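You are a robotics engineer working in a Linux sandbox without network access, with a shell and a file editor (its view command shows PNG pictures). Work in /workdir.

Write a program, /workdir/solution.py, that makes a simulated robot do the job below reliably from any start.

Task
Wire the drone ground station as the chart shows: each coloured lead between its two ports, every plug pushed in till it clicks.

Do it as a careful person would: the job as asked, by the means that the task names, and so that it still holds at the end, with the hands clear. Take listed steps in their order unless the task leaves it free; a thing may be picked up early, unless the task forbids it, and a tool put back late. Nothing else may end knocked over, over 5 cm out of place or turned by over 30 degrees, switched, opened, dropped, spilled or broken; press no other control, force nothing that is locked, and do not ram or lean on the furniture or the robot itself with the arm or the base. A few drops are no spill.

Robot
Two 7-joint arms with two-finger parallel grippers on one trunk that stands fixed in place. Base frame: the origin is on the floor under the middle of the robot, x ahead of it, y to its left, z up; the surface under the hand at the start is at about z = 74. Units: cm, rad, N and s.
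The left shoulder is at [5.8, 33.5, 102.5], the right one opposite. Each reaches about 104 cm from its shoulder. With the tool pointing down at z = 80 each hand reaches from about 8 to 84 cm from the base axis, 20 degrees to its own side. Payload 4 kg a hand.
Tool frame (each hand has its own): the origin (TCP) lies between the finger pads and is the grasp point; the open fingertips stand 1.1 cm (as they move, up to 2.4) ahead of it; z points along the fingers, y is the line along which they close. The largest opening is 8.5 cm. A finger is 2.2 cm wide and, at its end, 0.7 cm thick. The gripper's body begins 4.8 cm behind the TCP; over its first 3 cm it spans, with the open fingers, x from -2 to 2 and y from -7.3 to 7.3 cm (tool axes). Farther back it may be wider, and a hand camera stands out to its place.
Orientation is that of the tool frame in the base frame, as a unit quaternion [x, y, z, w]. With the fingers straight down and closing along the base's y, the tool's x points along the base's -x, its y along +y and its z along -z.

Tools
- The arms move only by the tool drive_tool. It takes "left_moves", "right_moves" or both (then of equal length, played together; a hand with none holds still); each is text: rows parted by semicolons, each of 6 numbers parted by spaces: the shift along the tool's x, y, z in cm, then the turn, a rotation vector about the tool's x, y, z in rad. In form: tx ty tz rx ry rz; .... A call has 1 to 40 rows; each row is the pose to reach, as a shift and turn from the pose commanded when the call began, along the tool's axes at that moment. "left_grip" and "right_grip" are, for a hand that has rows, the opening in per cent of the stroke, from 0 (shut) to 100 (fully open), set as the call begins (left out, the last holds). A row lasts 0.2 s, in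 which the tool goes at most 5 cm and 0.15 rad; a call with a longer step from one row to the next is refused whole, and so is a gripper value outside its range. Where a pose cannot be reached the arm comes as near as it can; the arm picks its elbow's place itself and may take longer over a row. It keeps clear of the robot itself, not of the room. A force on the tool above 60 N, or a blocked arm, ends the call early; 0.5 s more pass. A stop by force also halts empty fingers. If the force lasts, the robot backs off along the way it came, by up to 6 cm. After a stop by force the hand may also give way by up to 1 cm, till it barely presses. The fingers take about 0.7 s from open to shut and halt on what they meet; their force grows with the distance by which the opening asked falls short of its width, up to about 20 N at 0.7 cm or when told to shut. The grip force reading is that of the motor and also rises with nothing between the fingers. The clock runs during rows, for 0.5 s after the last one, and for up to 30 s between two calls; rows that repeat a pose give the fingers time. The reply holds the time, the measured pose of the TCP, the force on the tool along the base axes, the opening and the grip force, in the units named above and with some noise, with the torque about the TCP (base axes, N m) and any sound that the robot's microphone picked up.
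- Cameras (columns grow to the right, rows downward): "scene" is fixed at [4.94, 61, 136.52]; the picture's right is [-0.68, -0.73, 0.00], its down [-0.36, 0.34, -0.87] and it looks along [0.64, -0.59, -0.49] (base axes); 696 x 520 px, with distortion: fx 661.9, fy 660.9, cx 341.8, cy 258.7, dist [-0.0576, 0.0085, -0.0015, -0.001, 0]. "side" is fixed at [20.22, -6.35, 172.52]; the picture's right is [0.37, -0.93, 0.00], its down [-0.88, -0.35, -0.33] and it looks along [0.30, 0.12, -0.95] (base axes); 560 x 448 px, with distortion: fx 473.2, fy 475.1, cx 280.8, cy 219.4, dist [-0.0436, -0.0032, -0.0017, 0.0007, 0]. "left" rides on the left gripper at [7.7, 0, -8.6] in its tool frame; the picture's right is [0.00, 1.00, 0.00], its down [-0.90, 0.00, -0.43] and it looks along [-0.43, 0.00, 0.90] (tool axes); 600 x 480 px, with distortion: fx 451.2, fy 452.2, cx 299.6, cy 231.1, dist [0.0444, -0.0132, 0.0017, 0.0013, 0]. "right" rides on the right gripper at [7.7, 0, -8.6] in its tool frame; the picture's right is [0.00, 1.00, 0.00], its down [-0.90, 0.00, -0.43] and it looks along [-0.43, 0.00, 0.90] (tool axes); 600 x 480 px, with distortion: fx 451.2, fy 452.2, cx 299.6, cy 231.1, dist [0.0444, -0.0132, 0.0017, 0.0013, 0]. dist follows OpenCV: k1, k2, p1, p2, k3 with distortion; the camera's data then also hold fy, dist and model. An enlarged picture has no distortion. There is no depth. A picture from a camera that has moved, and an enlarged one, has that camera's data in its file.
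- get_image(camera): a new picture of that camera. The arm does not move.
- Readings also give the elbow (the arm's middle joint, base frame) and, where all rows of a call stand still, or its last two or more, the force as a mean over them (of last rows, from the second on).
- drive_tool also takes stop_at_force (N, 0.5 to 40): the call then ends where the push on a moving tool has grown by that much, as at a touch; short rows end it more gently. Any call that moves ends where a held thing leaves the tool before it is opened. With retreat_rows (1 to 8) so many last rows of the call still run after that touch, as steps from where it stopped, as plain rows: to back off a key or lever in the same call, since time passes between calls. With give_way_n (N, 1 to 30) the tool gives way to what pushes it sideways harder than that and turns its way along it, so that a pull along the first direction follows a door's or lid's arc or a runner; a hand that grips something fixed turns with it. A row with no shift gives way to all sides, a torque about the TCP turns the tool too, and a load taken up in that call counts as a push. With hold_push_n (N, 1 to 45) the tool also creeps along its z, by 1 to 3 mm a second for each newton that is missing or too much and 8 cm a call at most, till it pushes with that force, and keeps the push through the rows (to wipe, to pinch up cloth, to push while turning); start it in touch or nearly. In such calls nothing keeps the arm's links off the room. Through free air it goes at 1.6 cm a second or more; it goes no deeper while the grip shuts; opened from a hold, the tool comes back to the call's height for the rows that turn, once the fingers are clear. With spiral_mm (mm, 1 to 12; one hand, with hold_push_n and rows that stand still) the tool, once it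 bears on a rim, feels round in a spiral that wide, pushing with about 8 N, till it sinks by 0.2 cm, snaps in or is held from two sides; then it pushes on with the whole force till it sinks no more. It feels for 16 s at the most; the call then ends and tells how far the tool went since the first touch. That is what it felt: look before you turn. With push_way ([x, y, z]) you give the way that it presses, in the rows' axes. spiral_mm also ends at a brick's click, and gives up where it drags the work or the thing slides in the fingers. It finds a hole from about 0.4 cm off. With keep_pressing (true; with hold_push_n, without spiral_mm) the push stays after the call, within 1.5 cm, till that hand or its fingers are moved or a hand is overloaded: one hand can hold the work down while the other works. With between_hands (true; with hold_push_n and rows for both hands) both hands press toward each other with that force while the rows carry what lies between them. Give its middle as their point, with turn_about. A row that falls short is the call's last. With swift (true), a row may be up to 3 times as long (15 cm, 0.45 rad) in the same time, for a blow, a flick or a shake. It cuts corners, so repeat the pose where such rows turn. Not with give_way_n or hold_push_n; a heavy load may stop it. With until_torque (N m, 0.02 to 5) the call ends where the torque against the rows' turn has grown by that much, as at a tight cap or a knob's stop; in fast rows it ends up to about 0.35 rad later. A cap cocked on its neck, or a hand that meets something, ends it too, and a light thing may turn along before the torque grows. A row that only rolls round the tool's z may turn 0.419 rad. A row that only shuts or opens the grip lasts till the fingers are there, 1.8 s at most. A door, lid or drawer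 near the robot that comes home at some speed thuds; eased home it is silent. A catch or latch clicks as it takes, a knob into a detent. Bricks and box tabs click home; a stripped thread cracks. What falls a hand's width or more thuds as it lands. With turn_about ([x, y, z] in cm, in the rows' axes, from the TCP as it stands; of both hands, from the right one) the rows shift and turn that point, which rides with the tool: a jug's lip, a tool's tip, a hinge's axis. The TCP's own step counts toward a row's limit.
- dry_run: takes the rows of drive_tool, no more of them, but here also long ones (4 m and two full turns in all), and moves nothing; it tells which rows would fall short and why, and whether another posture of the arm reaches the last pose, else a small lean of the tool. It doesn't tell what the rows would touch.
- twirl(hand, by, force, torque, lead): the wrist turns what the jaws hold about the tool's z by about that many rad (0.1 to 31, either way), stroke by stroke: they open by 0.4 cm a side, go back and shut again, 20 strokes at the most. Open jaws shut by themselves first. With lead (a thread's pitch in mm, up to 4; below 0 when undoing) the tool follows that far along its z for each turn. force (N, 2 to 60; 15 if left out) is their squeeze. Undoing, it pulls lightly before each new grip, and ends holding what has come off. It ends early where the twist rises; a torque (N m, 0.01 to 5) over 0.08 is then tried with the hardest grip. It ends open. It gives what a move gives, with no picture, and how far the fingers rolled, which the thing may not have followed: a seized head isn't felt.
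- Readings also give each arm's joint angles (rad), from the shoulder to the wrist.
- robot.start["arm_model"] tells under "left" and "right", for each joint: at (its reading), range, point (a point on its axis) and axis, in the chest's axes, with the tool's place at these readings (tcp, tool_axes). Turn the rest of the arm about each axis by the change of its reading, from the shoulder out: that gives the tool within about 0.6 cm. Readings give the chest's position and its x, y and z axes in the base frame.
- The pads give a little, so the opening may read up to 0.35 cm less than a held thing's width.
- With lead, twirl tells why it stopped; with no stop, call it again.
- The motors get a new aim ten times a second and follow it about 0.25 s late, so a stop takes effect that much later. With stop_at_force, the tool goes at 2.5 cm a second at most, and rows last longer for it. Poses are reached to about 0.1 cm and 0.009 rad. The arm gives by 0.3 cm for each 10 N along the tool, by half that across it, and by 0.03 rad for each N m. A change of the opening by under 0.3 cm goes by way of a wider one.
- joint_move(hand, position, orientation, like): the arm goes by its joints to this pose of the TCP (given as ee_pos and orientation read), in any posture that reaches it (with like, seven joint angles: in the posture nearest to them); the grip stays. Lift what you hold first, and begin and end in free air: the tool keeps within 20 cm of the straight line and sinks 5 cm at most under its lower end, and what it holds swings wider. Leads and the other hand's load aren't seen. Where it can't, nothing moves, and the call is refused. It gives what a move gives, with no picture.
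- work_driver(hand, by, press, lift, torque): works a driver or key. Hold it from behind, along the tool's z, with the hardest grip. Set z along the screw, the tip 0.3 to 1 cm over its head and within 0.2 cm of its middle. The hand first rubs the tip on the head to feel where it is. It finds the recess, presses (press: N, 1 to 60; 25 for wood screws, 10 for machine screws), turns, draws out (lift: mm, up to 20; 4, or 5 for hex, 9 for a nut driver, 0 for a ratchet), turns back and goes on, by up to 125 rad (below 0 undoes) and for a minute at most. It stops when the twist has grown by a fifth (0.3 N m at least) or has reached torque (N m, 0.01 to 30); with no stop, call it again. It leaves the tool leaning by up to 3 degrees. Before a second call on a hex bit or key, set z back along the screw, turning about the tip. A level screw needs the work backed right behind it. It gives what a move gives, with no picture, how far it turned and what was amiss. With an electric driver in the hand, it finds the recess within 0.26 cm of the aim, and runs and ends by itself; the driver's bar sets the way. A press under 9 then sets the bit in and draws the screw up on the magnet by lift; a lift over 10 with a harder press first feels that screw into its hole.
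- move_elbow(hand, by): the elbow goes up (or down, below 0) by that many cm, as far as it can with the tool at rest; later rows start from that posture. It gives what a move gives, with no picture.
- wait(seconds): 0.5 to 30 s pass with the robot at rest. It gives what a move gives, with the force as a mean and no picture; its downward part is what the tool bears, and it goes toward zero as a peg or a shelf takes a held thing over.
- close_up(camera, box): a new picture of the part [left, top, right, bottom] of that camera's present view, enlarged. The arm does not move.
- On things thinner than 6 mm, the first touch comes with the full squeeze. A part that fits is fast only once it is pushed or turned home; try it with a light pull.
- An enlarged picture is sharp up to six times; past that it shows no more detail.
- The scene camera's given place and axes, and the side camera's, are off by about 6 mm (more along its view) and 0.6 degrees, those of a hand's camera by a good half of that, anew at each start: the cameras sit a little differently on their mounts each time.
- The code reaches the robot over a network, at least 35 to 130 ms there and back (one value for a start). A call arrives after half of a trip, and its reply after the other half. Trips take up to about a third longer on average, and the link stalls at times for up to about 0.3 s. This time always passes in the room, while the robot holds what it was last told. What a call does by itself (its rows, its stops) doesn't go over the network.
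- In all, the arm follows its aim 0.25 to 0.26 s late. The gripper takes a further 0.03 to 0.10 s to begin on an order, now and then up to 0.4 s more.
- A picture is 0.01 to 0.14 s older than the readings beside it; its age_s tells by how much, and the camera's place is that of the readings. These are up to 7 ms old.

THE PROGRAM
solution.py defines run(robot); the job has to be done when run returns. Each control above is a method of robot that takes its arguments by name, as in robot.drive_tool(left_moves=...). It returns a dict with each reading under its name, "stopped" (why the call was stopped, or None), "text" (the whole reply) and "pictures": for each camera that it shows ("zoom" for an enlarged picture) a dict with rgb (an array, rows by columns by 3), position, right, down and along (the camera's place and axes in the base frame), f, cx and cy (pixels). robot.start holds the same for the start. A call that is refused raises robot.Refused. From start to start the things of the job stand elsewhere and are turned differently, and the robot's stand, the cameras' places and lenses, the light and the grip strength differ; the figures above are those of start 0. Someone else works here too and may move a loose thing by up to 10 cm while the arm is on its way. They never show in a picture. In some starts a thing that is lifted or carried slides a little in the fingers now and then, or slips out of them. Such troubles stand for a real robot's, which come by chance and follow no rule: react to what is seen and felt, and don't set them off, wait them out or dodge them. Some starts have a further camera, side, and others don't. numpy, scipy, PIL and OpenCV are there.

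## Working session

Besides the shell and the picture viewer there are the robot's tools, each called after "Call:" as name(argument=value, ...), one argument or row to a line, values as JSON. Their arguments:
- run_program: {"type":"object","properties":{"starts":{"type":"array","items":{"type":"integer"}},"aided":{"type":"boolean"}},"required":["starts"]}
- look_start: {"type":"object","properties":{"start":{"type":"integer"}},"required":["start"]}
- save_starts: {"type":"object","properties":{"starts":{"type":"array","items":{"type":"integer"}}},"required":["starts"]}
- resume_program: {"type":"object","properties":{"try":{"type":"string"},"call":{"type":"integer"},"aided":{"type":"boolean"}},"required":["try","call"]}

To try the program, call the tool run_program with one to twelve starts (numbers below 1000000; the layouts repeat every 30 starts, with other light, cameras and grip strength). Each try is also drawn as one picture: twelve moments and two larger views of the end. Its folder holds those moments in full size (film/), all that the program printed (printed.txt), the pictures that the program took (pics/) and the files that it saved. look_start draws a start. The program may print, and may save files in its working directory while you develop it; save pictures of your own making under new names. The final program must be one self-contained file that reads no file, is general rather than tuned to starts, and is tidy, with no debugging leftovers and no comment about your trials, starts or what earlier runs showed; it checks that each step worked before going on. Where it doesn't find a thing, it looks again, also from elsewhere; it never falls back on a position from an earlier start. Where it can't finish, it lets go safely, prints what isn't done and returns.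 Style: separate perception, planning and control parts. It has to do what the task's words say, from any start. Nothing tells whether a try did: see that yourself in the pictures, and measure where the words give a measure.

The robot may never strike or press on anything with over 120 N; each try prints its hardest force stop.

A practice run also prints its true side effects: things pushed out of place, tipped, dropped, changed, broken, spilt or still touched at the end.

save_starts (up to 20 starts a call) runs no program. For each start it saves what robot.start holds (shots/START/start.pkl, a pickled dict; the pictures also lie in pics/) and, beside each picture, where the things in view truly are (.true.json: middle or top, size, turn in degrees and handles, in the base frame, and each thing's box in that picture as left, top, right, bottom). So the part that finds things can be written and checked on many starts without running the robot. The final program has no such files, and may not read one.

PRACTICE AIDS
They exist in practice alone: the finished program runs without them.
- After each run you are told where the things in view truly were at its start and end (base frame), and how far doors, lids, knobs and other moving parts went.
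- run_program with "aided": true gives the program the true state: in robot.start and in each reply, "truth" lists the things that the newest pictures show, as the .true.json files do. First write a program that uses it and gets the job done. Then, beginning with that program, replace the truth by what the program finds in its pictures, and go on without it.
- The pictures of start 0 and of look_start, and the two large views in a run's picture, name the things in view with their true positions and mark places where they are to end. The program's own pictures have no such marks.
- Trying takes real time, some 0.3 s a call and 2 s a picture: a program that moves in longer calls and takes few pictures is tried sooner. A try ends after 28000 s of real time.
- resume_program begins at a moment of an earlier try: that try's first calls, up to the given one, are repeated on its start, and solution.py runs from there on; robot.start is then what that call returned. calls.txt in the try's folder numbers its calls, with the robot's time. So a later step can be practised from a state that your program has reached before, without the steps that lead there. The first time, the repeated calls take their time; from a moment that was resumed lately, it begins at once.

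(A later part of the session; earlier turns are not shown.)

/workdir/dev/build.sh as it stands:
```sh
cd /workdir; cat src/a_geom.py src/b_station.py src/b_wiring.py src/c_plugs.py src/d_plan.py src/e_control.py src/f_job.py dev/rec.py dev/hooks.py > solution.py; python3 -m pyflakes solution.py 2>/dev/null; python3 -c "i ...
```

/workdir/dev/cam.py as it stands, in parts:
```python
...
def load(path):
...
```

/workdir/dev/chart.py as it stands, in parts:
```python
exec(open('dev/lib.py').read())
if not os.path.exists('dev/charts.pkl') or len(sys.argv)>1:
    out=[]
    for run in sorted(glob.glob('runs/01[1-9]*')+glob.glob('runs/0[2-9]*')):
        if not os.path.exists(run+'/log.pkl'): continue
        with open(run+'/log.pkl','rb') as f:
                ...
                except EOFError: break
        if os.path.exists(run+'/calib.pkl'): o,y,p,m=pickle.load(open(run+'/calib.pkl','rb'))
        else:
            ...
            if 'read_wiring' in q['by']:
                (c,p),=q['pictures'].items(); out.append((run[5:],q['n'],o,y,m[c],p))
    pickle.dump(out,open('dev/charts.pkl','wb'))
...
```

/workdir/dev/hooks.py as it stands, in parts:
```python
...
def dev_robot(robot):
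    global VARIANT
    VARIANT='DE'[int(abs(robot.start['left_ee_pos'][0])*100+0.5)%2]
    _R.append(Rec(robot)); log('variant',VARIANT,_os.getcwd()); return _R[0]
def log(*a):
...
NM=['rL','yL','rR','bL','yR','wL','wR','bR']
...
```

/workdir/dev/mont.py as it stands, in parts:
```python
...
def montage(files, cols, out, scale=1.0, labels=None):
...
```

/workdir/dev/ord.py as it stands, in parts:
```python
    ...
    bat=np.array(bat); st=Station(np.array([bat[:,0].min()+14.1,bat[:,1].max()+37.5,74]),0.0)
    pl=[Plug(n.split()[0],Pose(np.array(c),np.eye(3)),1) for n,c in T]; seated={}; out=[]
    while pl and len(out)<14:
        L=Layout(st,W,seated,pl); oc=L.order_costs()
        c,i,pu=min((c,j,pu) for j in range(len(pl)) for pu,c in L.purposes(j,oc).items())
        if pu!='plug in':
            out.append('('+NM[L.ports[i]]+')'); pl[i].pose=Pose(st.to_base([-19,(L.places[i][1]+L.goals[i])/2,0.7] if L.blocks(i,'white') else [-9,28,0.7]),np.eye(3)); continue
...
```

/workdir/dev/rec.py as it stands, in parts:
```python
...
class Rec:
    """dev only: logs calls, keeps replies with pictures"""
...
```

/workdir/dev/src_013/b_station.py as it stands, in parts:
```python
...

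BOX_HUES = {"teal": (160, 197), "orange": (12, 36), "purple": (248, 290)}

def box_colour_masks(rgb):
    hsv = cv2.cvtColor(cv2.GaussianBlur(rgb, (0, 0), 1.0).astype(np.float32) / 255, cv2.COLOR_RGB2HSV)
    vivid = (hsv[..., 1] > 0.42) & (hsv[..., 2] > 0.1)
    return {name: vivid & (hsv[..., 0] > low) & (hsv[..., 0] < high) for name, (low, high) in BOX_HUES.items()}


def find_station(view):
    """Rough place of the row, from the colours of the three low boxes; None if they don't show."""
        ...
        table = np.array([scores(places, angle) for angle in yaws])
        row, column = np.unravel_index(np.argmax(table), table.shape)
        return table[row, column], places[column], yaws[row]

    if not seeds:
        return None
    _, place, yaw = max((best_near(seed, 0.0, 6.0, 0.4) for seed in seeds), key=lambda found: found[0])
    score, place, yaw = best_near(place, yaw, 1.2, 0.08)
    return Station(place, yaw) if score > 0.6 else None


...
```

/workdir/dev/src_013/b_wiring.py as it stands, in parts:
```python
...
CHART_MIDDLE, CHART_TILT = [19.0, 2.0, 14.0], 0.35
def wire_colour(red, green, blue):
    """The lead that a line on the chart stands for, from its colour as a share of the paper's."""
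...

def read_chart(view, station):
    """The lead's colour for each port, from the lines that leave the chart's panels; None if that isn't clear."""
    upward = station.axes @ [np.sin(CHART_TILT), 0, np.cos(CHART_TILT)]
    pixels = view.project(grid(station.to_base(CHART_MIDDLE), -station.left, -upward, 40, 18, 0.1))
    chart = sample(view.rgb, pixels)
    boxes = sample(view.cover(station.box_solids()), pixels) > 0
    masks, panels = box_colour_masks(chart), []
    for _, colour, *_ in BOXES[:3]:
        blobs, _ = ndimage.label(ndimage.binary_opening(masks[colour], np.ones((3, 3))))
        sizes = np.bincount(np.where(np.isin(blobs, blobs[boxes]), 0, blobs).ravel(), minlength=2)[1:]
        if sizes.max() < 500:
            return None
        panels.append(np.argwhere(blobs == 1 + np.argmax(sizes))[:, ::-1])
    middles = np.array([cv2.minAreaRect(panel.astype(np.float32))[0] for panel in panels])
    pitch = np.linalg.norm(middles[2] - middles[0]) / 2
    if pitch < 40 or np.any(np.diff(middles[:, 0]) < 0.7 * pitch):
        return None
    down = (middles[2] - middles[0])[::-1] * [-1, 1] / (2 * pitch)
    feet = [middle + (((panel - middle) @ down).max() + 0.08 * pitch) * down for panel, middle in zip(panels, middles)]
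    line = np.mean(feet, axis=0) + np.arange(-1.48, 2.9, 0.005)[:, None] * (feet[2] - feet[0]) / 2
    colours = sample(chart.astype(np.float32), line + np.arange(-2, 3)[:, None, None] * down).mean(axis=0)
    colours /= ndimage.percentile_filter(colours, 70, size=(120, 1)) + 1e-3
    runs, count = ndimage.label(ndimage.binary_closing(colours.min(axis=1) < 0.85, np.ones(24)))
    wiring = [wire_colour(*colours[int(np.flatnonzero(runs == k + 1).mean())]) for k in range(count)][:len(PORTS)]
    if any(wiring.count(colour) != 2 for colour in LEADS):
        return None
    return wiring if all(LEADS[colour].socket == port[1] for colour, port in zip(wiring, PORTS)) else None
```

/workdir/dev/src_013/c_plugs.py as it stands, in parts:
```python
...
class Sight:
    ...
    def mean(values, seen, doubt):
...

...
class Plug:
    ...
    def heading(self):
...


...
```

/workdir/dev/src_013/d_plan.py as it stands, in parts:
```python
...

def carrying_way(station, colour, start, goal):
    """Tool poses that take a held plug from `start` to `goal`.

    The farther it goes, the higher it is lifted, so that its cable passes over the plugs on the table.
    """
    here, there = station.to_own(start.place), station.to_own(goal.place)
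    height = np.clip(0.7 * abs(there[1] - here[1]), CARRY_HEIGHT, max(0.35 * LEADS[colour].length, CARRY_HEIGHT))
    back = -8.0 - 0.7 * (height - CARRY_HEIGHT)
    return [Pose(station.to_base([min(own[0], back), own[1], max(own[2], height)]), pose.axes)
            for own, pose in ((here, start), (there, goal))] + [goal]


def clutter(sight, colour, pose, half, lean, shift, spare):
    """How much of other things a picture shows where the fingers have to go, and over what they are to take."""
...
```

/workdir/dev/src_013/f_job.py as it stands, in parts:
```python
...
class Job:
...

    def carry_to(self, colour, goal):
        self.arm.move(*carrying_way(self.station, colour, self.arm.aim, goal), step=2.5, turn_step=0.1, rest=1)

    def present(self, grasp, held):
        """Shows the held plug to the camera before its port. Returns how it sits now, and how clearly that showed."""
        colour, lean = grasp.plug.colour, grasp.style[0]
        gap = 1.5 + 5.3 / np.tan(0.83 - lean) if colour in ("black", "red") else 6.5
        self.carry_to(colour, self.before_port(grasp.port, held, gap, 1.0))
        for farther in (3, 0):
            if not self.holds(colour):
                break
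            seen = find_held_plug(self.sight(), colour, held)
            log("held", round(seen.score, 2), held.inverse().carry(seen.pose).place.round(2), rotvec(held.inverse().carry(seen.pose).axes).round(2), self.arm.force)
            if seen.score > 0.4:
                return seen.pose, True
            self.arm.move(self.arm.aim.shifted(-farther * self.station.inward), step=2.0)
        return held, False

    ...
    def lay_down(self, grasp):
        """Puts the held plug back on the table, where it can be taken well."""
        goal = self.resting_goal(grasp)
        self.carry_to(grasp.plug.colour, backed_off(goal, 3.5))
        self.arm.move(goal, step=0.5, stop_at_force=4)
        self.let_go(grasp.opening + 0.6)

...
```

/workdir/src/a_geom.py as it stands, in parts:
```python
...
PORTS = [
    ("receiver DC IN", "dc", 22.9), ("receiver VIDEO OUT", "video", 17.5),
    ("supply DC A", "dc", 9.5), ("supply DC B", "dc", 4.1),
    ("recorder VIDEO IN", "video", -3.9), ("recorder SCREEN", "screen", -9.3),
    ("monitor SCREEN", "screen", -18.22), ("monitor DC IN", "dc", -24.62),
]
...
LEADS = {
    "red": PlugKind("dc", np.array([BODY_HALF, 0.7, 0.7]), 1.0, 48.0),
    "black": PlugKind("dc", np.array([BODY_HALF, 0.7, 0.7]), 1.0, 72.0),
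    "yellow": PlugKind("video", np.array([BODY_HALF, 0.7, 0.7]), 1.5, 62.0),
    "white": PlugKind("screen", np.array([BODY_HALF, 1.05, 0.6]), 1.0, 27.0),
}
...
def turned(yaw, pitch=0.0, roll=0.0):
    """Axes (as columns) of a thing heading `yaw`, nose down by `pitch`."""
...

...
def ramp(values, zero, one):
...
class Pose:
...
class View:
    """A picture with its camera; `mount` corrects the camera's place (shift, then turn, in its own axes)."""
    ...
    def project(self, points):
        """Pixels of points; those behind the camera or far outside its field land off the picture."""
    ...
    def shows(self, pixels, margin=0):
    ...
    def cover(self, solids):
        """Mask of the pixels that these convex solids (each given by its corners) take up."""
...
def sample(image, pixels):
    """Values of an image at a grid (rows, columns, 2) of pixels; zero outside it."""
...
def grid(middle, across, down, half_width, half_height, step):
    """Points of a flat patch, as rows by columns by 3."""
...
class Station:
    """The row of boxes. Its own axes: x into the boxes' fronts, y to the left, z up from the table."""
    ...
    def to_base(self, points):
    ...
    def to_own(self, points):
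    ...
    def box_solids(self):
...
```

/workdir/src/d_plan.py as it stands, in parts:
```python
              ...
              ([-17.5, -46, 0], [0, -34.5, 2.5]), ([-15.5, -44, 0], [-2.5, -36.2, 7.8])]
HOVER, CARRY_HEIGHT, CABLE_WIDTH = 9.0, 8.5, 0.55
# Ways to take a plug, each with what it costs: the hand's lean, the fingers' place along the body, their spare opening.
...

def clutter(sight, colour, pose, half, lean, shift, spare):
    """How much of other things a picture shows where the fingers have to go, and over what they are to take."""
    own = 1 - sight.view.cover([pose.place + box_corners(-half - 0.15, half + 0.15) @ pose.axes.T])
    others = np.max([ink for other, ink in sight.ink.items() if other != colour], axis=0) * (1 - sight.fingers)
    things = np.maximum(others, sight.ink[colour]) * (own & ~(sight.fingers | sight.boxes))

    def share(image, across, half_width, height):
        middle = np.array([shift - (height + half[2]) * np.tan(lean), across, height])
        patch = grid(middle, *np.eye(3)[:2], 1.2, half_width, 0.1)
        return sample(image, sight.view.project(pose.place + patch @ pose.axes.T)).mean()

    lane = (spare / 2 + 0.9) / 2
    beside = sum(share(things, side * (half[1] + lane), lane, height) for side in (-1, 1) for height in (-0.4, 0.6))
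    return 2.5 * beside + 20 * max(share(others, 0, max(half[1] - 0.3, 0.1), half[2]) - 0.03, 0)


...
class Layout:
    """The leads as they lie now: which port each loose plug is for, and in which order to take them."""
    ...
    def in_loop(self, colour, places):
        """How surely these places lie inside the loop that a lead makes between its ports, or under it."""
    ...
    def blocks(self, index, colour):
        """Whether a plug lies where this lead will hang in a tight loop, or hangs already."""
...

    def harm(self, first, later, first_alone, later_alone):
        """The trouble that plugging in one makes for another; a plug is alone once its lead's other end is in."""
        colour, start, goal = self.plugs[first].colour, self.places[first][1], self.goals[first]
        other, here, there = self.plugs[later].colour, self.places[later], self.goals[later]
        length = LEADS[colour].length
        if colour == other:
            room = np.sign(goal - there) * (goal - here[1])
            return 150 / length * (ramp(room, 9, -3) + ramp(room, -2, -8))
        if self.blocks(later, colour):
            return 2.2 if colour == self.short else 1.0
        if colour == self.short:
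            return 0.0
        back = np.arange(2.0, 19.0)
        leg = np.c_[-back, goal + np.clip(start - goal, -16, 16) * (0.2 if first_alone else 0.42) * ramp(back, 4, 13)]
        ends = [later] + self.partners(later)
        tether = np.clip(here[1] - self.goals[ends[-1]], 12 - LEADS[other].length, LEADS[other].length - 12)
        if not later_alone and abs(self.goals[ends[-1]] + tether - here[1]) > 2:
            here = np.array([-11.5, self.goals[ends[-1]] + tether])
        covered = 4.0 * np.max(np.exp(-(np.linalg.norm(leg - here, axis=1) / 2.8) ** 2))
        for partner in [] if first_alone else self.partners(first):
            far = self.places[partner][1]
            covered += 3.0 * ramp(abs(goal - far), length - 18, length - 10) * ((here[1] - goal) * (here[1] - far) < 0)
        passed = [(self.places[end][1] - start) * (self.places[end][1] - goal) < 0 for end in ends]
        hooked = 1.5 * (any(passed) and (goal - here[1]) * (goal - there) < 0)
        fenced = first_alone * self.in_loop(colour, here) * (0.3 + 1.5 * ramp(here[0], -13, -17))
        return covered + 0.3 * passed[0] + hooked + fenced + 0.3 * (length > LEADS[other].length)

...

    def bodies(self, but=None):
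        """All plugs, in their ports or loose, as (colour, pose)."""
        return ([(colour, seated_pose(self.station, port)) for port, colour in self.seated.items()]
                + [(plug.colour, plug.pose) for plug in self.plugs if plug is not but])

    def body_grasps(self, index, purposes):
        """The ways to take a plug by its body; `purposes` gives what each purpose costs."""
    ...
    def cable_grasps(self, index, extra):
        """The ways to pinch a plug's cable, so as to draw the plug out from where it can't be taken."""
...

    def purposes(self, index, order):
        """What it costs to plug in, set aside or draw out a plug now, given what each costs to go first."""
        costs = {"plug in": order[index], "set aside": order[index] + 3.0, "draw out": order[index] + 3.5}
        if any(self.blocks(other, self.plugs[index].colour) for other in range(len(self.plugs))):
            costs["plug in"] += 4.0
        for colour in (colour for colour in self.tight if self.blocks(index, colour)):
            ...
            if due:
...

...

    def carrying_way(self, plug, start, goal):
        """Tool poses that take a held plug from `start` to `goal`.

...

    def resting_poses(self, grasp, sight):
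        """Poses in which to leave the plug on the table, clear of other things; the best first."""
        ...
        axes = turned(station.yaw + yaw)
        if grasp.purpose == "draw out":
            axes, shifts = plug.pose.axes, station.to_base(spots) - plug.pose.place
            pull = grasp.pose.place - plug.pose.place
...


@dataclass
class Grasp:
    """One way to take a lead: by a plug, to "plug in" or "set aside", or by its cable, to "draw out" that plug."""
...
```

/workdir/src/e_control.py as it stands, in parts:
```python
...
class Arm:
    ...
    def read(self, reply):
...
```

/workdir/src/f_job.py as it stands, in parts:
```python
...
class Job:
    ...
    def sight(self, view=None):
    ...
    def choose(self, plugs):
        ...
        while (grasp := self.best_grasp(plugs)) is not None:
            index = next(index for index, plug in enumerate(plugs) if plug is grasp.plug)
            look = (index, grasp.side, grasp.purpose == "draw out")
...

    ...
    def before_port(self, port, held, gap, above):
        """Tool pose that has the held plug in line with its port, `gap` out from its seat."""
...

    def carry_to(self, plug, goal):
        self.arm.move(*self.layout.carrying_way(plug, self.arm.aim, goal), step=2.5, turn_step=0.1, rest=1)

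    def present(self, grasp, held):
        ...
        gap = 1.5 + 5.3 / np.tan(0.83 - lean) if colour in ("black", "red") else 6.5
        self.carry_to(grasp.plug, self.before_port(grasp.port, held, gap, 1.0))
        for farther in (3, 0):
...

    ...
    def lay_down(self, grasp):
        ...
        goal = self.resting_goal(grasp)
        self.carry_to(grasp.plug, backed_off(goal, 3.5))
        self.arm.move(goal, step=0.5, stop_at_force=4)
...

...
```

```bash
cd /workdir; python3 - <<'E'
exec(open('/workdir/dev/chart.py').read().split('W=[')[0])
ims=[]
for run,n,st,v in C:
    if (run,n) in (('015_start14',23),('015_start14',29),('014_start21',26)):
        upward = st.axes @ [np.sin(CHART_TILT), 0, np.cos(CHART_TILT)]
        px=v.project(grid(st.to_base(CHART_MIDDLE), -st.left, -upward, 40, 18, 0.1)); chart=sample(v.rgb,px)
        boxes=sample(v.cover(st.box_solids()),px)>0; M=box_colour_masks(chart); im=chart[...,::-1].copy()
        for k,m in M.items(): im[m]=(0,255,0)
        im[boxes]//=2; ims.append(im)
        hsv=cv2.cvtColor(chart.astype(np.float32)/255,cv2.COLOR_RGB2HSV)
        for k,(lo,hi) in BOX_HUES.items():
            m=(hsv[...,0]>lo)&(hsv[...,0]<hi)&(hsv[...,1]>0.25)&~boxes; print(run,n,k,m.sum(),np.percentile(hsv[m],[25,50,75],axis=0).round(2).T.tolist())
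montage(ims,3,'dev/m.png',0.6,['a','b','c'])
E
```

```text
014_start21 26 teal 5306 [[176.84, 178.31, 179.14], [0.52, 0.62, 0.65], [0.41, 0.42, 0.43]]
014_start21 26 orange 17388 [[23.46, 24.33, 30.0], [0.4, 0.53, 0.81], [0.15, 0.32, 0.8]]
014_start21 26 purple 6159 [[262.06, 262.61, 263.57], [0.44, 0.47, 0.48], [0.54, 0.55, 0.56]]
015_start14 23 teal 7627 [[189.03, 189.44, 190.29], [0.47, 0.62, 0.65], [0.54, 0.55, 0.56]]
015_start14 23 orange 7091 [[22.07, 22.9, 23.66], [0.52, 0.67, 0.72], [0.78, 0.8, 0.8]]
015_start14 23 purple 321 [[248.09, 248.18, 248.18], [0.5, 0.5, 0.5], [0.69, 0.69, 0.69]]
015_start14 29 teal 7365 [[188.76, 189.18, 190.0], [0.49, 0.64, 0.67], [0.5, 0.51, 0.52]]
015_start14 29 orange 7088 [[22.69, 23.56, 24.17], [0.55, 0.7, 0.74], [0.73, 0.75, 0.75]]
015_start14 29 purple 402 [[248.15, 248.47, 248.57], [0.51, 0.51, 0.52], [0.63, 0.64, 0.64]]
```

View /workdir/dev/m.png

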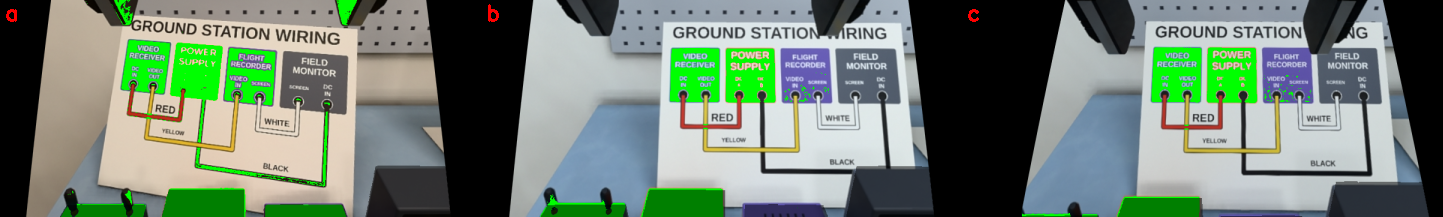

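```bash
cd /workdir; python3 - <<'E'
p='src/b_station.py'; s=open(p).read()
s=s.replace('''BOX_HUES = {"teal": (160, 197), "orange": (12, 36), "purple": (248, 290)}''','''BOX_HUES = {"teal": (155, 197), "orange": (12, 38), "purple": (236, 295)}''')
s=s.replace('''    hsv = cv2.cvtColor(cv2.GaussianBlur(rgb, (0, 0), 1.0).astype(np.float32) / 255, cv2.COLOR_RGB2HSV)
    vivid = (hsv[..., 1] > 0.42) & (hsv[..., 2] > 0.1)
''','''    """Where each box's colour shows, once the palest parts of the picture are made white."""
    smooth = cv2.GaussianBlur(rgb.astype(np.float32), (0, 0), 1.0)
    paleness = smooth.min(axis=2)
    white = np.median(smooth[paleness >= np.percentile(paleness, 98)], axis=0)
    hsv = cv2.cvtColor(smooth / (white + 1), cv2.COLOR_RGB2HSV)
    vivid = (hsv[..., 1] > 0.38) & (hsv[..., 2] > 0.14)
''')
open(p,'w').write(s)
E
python3 dev/chart.py; cat > dev/stat.py <<'E'
exec(open('dev/lib.py').read())
exec(open('src/b_station.py').read().replace("return Station(place, yaw) if score > 0.6 else None","return Station(place, yaw), score"))
out=[]
for run in sorted(glob.glob('runs/01[1-9]*')+glob.glob('runs/0[2-9]*')):
    if not os.path.exists(run+'/calib.pkl'): continue
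    q=pickle.load(open(run+'/log.pkl','rb')); (c,p),=q['pictures'].items(); p['rgb']=cv2.imdecode(np.frombuffer(p['png'],np.uint8),1)[...,::-1].copy()
    st,sc=find_station(View(p)); o,y,_,_=pickle.load(open(run+'/calib.pkl','rb'))
    out.append((round(float(sc),2),round(float(np.linalg.norm((st.origin-o)[:2])),2),round(float(st.yaw-y),2),run[5:]))
print(len(out),sorted(out)[:5],sorted(out,key=lambda x:-x[1])[:4])
E
mv dev/stat.py dev/stn.py; python3 dev/stn.py
```

```text
69 61 [('012_start8', 22, None), ('012_start8', 24, None), ('012_start8', 26, None), ('012_start8', 28, None), ('012_start8', 30, None), ('012_start8', 32, None), ('014_start21', 26, None), ('015_start14', 31, None)]
56 [(0.73, 0.99, -0.0, '011_start4'), (0.74, 1.06, -0.0, '012_start4'), (0.74, 1.14, -0.0, '013_start4'), (0.76, 0.42, -0.0, '014_start28'), (0.76, 0.48, -0.0, '015_start28')] [(0.74, 1.14, -0.0, '013_start4'), (0.82, 1.08, 0.02, '013_start14'), (0.74, 1.06, -0.0, '012_start4'), (0.73, 0.99, -0.0, '011_start4')]
```

```bash
cd /workdir; python3 - <<'E'
exec(open('/workdir/dev/chart.py').read().split('W=[')[0])
src=open('src/b_wiring.py').read().replace("    if any(wiring.count","    print(np.round(pitch),wiring,[(int(np.flatnonzero(runs==k+1)[0]),int((runs==k+1).sum())) for k in range(count)],[colours[int(np.flatnonzero(runs == k + 1).mean())].round(2).tolist() for k in range(count)][5:7])\n    if any(wiring.count").replace("        if sizes.max() < 500","        print(colour,sizes.max())\n        if sizes.max() < 500")
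exec(src)
for run,n,st,v in C:
    if run=='014_start21': print(n,read_chart(v,st))
# margins over all
import io,contextlib
src=open('src/b_wiring.py').read().replace("    if any(wiring.count","    ST.append([colours[int(np.flatnonzero(runs == k + 1).mean())] for k in range(count)][:8]+[[colours[runs==k+1].min(axis=1).min() for k in (5,6)]+[0]]) if count>=8 else None\n    if any(wiring.count")
ST=[]; exec(src)
for run,n,st,v in C: read_chart(v,st)
ST=np.array(ST); print(ST.min(0).round(2).tolist()); print(ST.max(0).round(2).tolist())
E
```

```text
teal 4540
orange 5898
purple 5209
88.0 ['red', 'white', 'black', 'yellow', 'white', 'white', 'white', 'black'] [(44, 19), (121, 137), (321, 19), (445, 22), (533, 61), (622, 32), (682, 22), (794, 22)] [[0.8500000238418579, 0.8500000238418579, 0.8399999737739563], [1.0099999904632568, 1.0299999713897705, 1.0499999523162842]]
26 None
teal 4466
orange 5646
purple 5032
90.0 ['red', 'yellow', 'red', 'black', 'yellow', 'white', 'white', 'black'] [(47, 19), (123, 19), (239, 20), (321, 20), (446, 21), (533, 20), (680, 22), (791, 22)] [[1.0, 1.0299999713897705, 1.0499999523162842], [1.0, 1.0299999713897705, 1.0499999523162842]]
28 ['red', 'yellow', 'red', 'black', 'yellow', 'white', 'white', 'black']
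[[0.76, 0.19, 0.13], [0.82, 0.83, 0.16], [0.17, 0.12, 0.09], [0.09, 0.09, 0.09], [0.96, 0.83, 0.13], [0.85, 0.85, 0.84], [0.98, 0.99, 1.0], [0.0, 0.0, 0.0], [0.36, 0.45, 0.0]]
[[0.93, 0.32, 0.27], [1.01, 0.88, 0.89], [0.95, 0.31, 0.28], [0.99, 0.87, 0.29], [1.01, 1.01, 1.01], [1.04, 1.06, 1.08], [1.04, 1.05, 1.08], [0.26, 0.25, 0.26], [0.79, 0.79, 0.0]]
```

```bash
cd /workdir; python3 - <<'E'
p='src/b_wiring.py'; s=open(p).read()
a=s.index("def read_chart(")
s=s[:a]+'''def wires_along(chart, line, down):
    """The colours of the wires that cross a line of pixels on the chart, from left to right."""
    colours = sample(chart.astype(np.float32), line + np.arange(-2, 3)[:, None, None] * down).mean(axis=0)
    colours /= ndimage.percentile_filter(colours, 70, size=(120, 1)) + 1e-3
    runs, count = ndimage.label(ndimage.binary_closing(colours.min(axis=1) < 0.85, np.ones(24)))
    return [wire_colour(*colours[int(np.flatnonzero(runs == k + 1).mean())]) for k in range(count)]


'''+s[a:]
a=s.index("    feet = [middle")
s=s[:a]+'''    feet = [middle + ((panel - middle) @ down).max() * down for panel, middle in zip(panels, middles)]
    line = np.mean(feet, axis=0) + np.arange(-1.48, 2.9, 0.005)[:, None] * (feet[2] - feet[0]) / 2
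    for below in (0.08, 0.04, 0.12):
        wiring = wires_along(chart, line + below * pitch * down, down)[:len(PORTS)]
        if (all(wiring.count(colour) == 2 for colour in LEADS)
                and all(LEADS[colour].socket == socket for colour, (_, socket, _) in zip(wiring, PORTS))):
            return wiring
    return None
'''
open(p,'w').write(s)

p='src/d_plan.py'; s=open(p).read()
a=s.index("    def harm(self"); b=s.index("    def bodies(self")
s=s[:a]+'''    def spread(self, first, other):
        """How far apart a lead's ends are while only `first` is in its port; below zero they have crossed."""
        return np.sign(self.goals[first] - self.goals[other]) * (self.goals[first] - self.places[other][1])

    def ends(self, colour):
        """A lead's loose plugs: first the one with farther to go, unless that narrows the lead till it curls."""
        ends = [index for index, plug in enumerate(self.plugs) if plug.colour == colour]
        ends.sort(key=lambda index: -abs(self.goals[index] - self.places[index][1]))
        curls = len(ends) == 2 and self.spread(*ends) < min(NARROWEST, self.spread(*ends[::-1]))
        return ends[::-1] if curls else ends

    def half_way(self, index):
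        """Where along the row a plug should wait so that its lead's other end won't drag it, or None if it may stay."""
        colour = self.plugs[index].colour
        ends = self.ends(colour)
        if colour not in self.tight or colour == self.short or ends[1:] != [index]:
            return None
        first, here = ends[0], self.places[index][1]
        way = np.sign(self.goals[first] - self.goals[index])
        move = min(self.spread(first, index) - (LEADS[colour].length - 24), way * (self.places[first][1] - here) - NARROWEST - 2)
        return here + way * move if move > 5 else None

    def agenda(self):
        """What is still to do, as stages of (plug's index, purpose) steps.

        The leads that hang in tight loops come first, each once the plugs in its way are gone;
        the long ones are laid over them, the longest last.
        """
        stages = []
        for colour in sorted(LEADS, key=lambda colour: LEADS[colour].length * (-1 if colour in self.tight else 1)):
            ends = self.ends(colour)
            clearing = [(index, "plug in" if abs(self.goals[index] - place[1]) < 7 else "set aside")
                        for index, place in enumerate(self.places) if ends and self.blocks(index, colour)]
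            clearing += [(index, "set aside") for index in ends if self.half_way(index) is not None]
            stages += [sorted(clearing)] * bool(clearing) + [[(index, "plug in")] for index in ends]
        return stages

'''+s[b:]
a=s.index("    def purposes(self"); b=s.index("    def carrying_way(self")
s=s[:a]+'''    def purposes(self, index, agenda):
        """What it costs to plug in, set aside or draw out a plug now: the more, the later that is due."""
        due = {}
        for rank, stage in enumerate(agenda):
            for purpose in (purpose for other, purpose in stage if other == index):
                due.setdefault(purpose, 3.5 * (rank > 0) + 0.4 * rank)
        soonest = min(due.values())
        costs = {"plug in": due["plug in"], "set aside": min(due.get("set aside", np.inf), soonest + 3), "draw out": soonest + 3.3}
        for colour in self.tight:
            if self.blocks(index, colour) and not self.ends(colour):
                for lifting in ("plug in", "set aside"):
                    costs[lifting] += 8.0 if colour == self.short else 1.0
        return {purpose: cost + 3 * ramp(self.plugs[index].score, 0.8, 0.45) for purpose, cost in costs.items()}

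    def grasps(self):
        """All ways to go on, each with its cost."""
        agenda, found = self.agenda(), []
        for index in range(len(self.plugs)):
            costs = self.purposes(index, agenda)
            found += self.cable_grasps(index, costs.pop("draw out"))
            found += self.body_grasps(index, costs)
        return [grasp for grasp in found if grasp.cost < 100]

'''+s[b:]
a=s.index("    def carrying_way(self"); b=s.index("    def resting_poses(self")
s=s[:a]+s[b:]
s=s.replace('''def clutter(sight,''','''def carrying_way(station, colour, start, goal):
    """Tool poses that take a held plug from `start` to `goal`.

    The farther it goes, the higher it is lifted, so that its cable passes over the plugs on the table.
    """
    here, there = station.to_own(start.place), station.to_own(goal.place)
    height = np.clip(0.7 * abs(there[1] - here[1]), CARRY_HEIGHT, max(0.35 * LEADS[colour].length, CARRY_HEIGHT))
    back = -8.0 - 0.7 * (height - CARRY_HEIGHT)
    return [Pose(station.to_base([min(own[0], back), own[1], max(own[2], height)]), pose.axes)
            for own, pose in ((here, start), (there, goal))] + [goal]


def clutter(sight,''',1)
s=s.replace("HOVER, CARRY_HEIGHT, CABLE_WIDTH = 9.0, 8.5, 0.55","HOVER, CARRY_HEIGHT, CABLE_WIDTH, NARROWEST = 9.0, 8.5, 0.55, 9.0")
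a=s.index("    def resting_poses(self"); b=s.index('        if grasp.purpose == "draw out":\n            axes, shifts')
s=s[:a]+'''    def resting_wish(self, index, spots):
        """For a plug that is to wait on the table: what each spot costs for the steps to come, and its best heading."""
        colour, now, goal = self.plugs[index].colour, self.places[index], self.goals[index]
        waiting = self.half_way(index)
        if waiting is not None:
            return np.linalg.norm((spots[:, :2] - [-7, waiting]) * [0.15, 0.5], axis=1), 0.0
        costs, wish, yaw = np.zeros(len(spots)), (now + [-11, goal]) / 2, 0.0
        for port, (_, _, along) in enumerate(PORTS):
            weight = 5 if port in self.seated else 0 if port == self.ports[index] else 1
            costs += weight * ramp(np.abs(spots[:, 1] - along), 4.5, 2.5) * ramp(spots[:, 0], -14, -9)
        if colour == self.short:
            outward = np.sign(2 * goal - sum(self.spans[colour]))
            wish, yaw = np.array([-11.5, goal + 5 * outward]), 0.6 * outward
        else:
            costs += 6 * self.in_loop(self.short, spots + [2, 0, 0]) + 6 * self.in_loop(self.short, spots + [2, -6, 0])
            wish[0] = -19 if self.in_loop(self.short, now) > 0.4 else wish[0]
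            for other in set(self.tight) - {self.short, colour}:
                costs += 6 * self.in_loop(other, spots) + 2 * self.in_loop(other, spots - [0, 1, 0])
                wish = np.array([max(now[0], -10), now[1] + 4]) if self.in_loop(other, now) > 0.4 else wish
        return costs + 0.15 * np.linalg.norm(spots[:, :2] - wish, axis=1), yaw

    def resting_poses(self, grasp, sight):
        """Poses in which to leave the plug on the table, clear of other things; the best first."""
        plug, station = grasp.plug, self.station
        spots = grid(np.array([-14.0, 0, LEADS[plug.colour].half[2]]), *np.eye(3)[:2], 8, 28, 1.0).reshape(-1, 3)
        patch = grid(np.array([-0.3, 0, 0]), *np.eye(3)[:2], 2.5, 2.75, 0.25).reshape(-1, 3)
        pixels = sight.view.project(station.to_base(spots[:, None] + patch))
        things = np.max([ink for other, ink in sight.ink.items() if other != plug.colour], axis=0)
        shown = sight.view.shows(pixels) & (sample(sight.fingers | sight.off_table, pixels) == 0)
        costs, yaw = self.resting_wish(self.plugs.index(plug), spots)
        costs += 25 * np.where(shown, sample(things, pixels), 0.03).mean(axis=1)
        axes = turned(station.yaw + yaw)
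'''+s[b:]
open(p,'w').write(s)

p='src/c_plugs.py'; s=open(p).read()
s=s.replace("@dataclass\nclass Plug:","@dataclass(eq=False)\nclass Plug:")
open(p,'w').write(s)

p='src/f_job.py'; s=open(p).read()
s=s.replace('''    def carry_to(self, plug, goal):
        self.arm.move(*self.layout.carrying_way(plug, self.arm.aim, goal), step=2.5, turn_step=0.1, rest=1)
''','''    def carry_to(self, colour, goal):
        self.arm.move(*carrying_way(self.station, colour, self.arm.aim, goal), step=2.5, turn_step=0.1, rest=1)
''')
s=s.replace("self.carry_to(grasp.plug, self.before_port(","self.carry_to(colour, self.before_port(")
s=s.replace("self.carry_to(grasp.plug, backed_off","self.carry_to(grasp.plug.colour, backed_off")
s=s.replace("index = next(index for index, plug in enumerate(plugs) if plug is grasp.plug)","index = plugs.index(grasp.plug)")
open(p,'w').write(s)

p='dev/hooks.py'; s=open(p).read()
s=s[:s.index("\nNM=[")]
s=s.replace("""    global VARIANT
    VARIANT='DE'[int(abs(robot.start['left_ee_pos'][0])*100+0.5)%2]
    _R.append(Rec(robot)); log('variant',VARIANT,_os.getcwd()); return _R[0]""","""    _R.append(Rec(robot)); return _R[0]""")
open(p,'w').write(s)

p='dev/ord.py'; s=open(p).read()
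a=s.index("    while pl and")
s=s[:a]+'''    L=Layout(st,W,seated,pl)
    print(k,st.origin[:2].round(),' '.join('+'.join(NM[L.ports[i]] if pu=='plug in' else '('+NM[L.ports[i]]+')' for i,pu in stage) for stage in L.agenda()))
'''
s=s.replace("for n,c in T]; seated","for n,c in sorted(T,key=lambda t:-t[1][1])]; seated")
open(p,'w').write(s)
E
sh dev/build.sh; python3 dev/chart.py; python3 dev/ord.py | cut -d']' -f2 | sort | uniq -c; python3 dev/t9.py 014_start23:27 015_start2:61 015_start5:61 015_start17:25 014_start24:25
```

```text
69 61 [('012_start8', 22, None), ('012_start8', 24, None), ('012_start8', 26, None), ('012_start8', 28, None), ('012_start8', 30, None), ('012_start8', 32, None), ('014_start21', 26, None), ('015_start14', 31, None)]
      1  (bL)+(rR) rL rR (rR) wR wL yL yR bL bR
      1  (bL)+(rR) rL rR (rR) wR wL yR yL bL bR
      2  (bL)+yL+(rR) rL rR (rR) wR wL yR yL bL bR
     17  (bL)+yL+(rR) rL rR (rR)+(yR) wR wL yR yL bL bR
      4  (bL)+yL+(rR) rL rR (rR)+(yR)+bR wR wL yR yL bL bR
      1  (bL)+yL+(rR) rL rR (yR) wR wL yR yL bL bR
      1  yL+(bL)+(rR) rL rR (rR)+(yR) wR wL yR yL bL bR
      1 18 incomplete 0
      1 21 incomplete 0
      1 9 incomplete 0
014_start23 27 t 4.9 1276
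    red [ -8.5 -11.6] 2 left set aside (0.2, -0.15) 0.0 rest [-7. -1.]
    black [-10.3  21. ] 3 left set aside (0.2, -0.15) 0.0 rest [-10.  28.]
    red [ -8.5 -11.6] 2 left draw out (0.0, 2) 3.46 rest [-13.  -2.]
    black [-10.3  21. ] 3 left draw out (0.0, 2) 3.46 rest [-15.  19.]
015_start2 61 t 3.9 1201
    red [ -4.8 -10.6] 2 left set aside (0.2, -0.15) 0.0 rest [-7. -1.]
    red [ -4.8 -10.6] 2 right draw out (0.0, 0) 3.94 rest [-11.  -2.]
    red [-4.4 12.4] 0 left plug in (0.2, -0.15) 4.06 rest 
    red [ -4.8 -10.6] 2 left plug in (0.2, -0.15) 4.38 rest 
015_start5 61 t 4.0 1325
    red [ -7.  -11.9] 2 left set aside (0.2, -0.15) 0.68 rest [-7. -1.]
    red [ -7.  -11.9] 2 left draw out (0.0, 2) 3.59 rest [-14.  -3.]
    red [-7.2 11.2] 0 left plug in (0.2, -0.15) 4.01 rest 
    yellow [-10.3 -15.7] 4 left set aside (0.2, -0.15) 4.97 rest [-19. -18.]
015_start17 25 t 5.2 1502
    red [ -7.2 -12.7] 2 right set aside (0.2, -0.15) 0.0 rest [-7. -1.]
    black [-15.1  20.5] 3 left set aside (0.2, -0.15) 0.0 rest [-9. 28.]
    yellow [-12.5  14.4] 1 left plug in (0.2, -0.15) 0.13 rest 
    yellow [-12.5  14.4] 1 left set aside (0.2, -0.15) 3.0 rest [-8. 28.]
014_start24 25 t 4.9 1451
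    black [-14.3  20.8] 3 right set aside (0.2, -0.15) 0.0 rest [-9. 28.]
    red [-13.6 -11.4] 2 left set aside (0.2, -0.15) 0.16 rest [-7. -1.]
    red [-13.6 -11.4] 2 left draw out (0.0, 2) 3.46 rest [-16.  -2.]
    black [-14.3  20.8] 3 left draw out (0.0, 2) 3.46 rest [-19.  19.]
```

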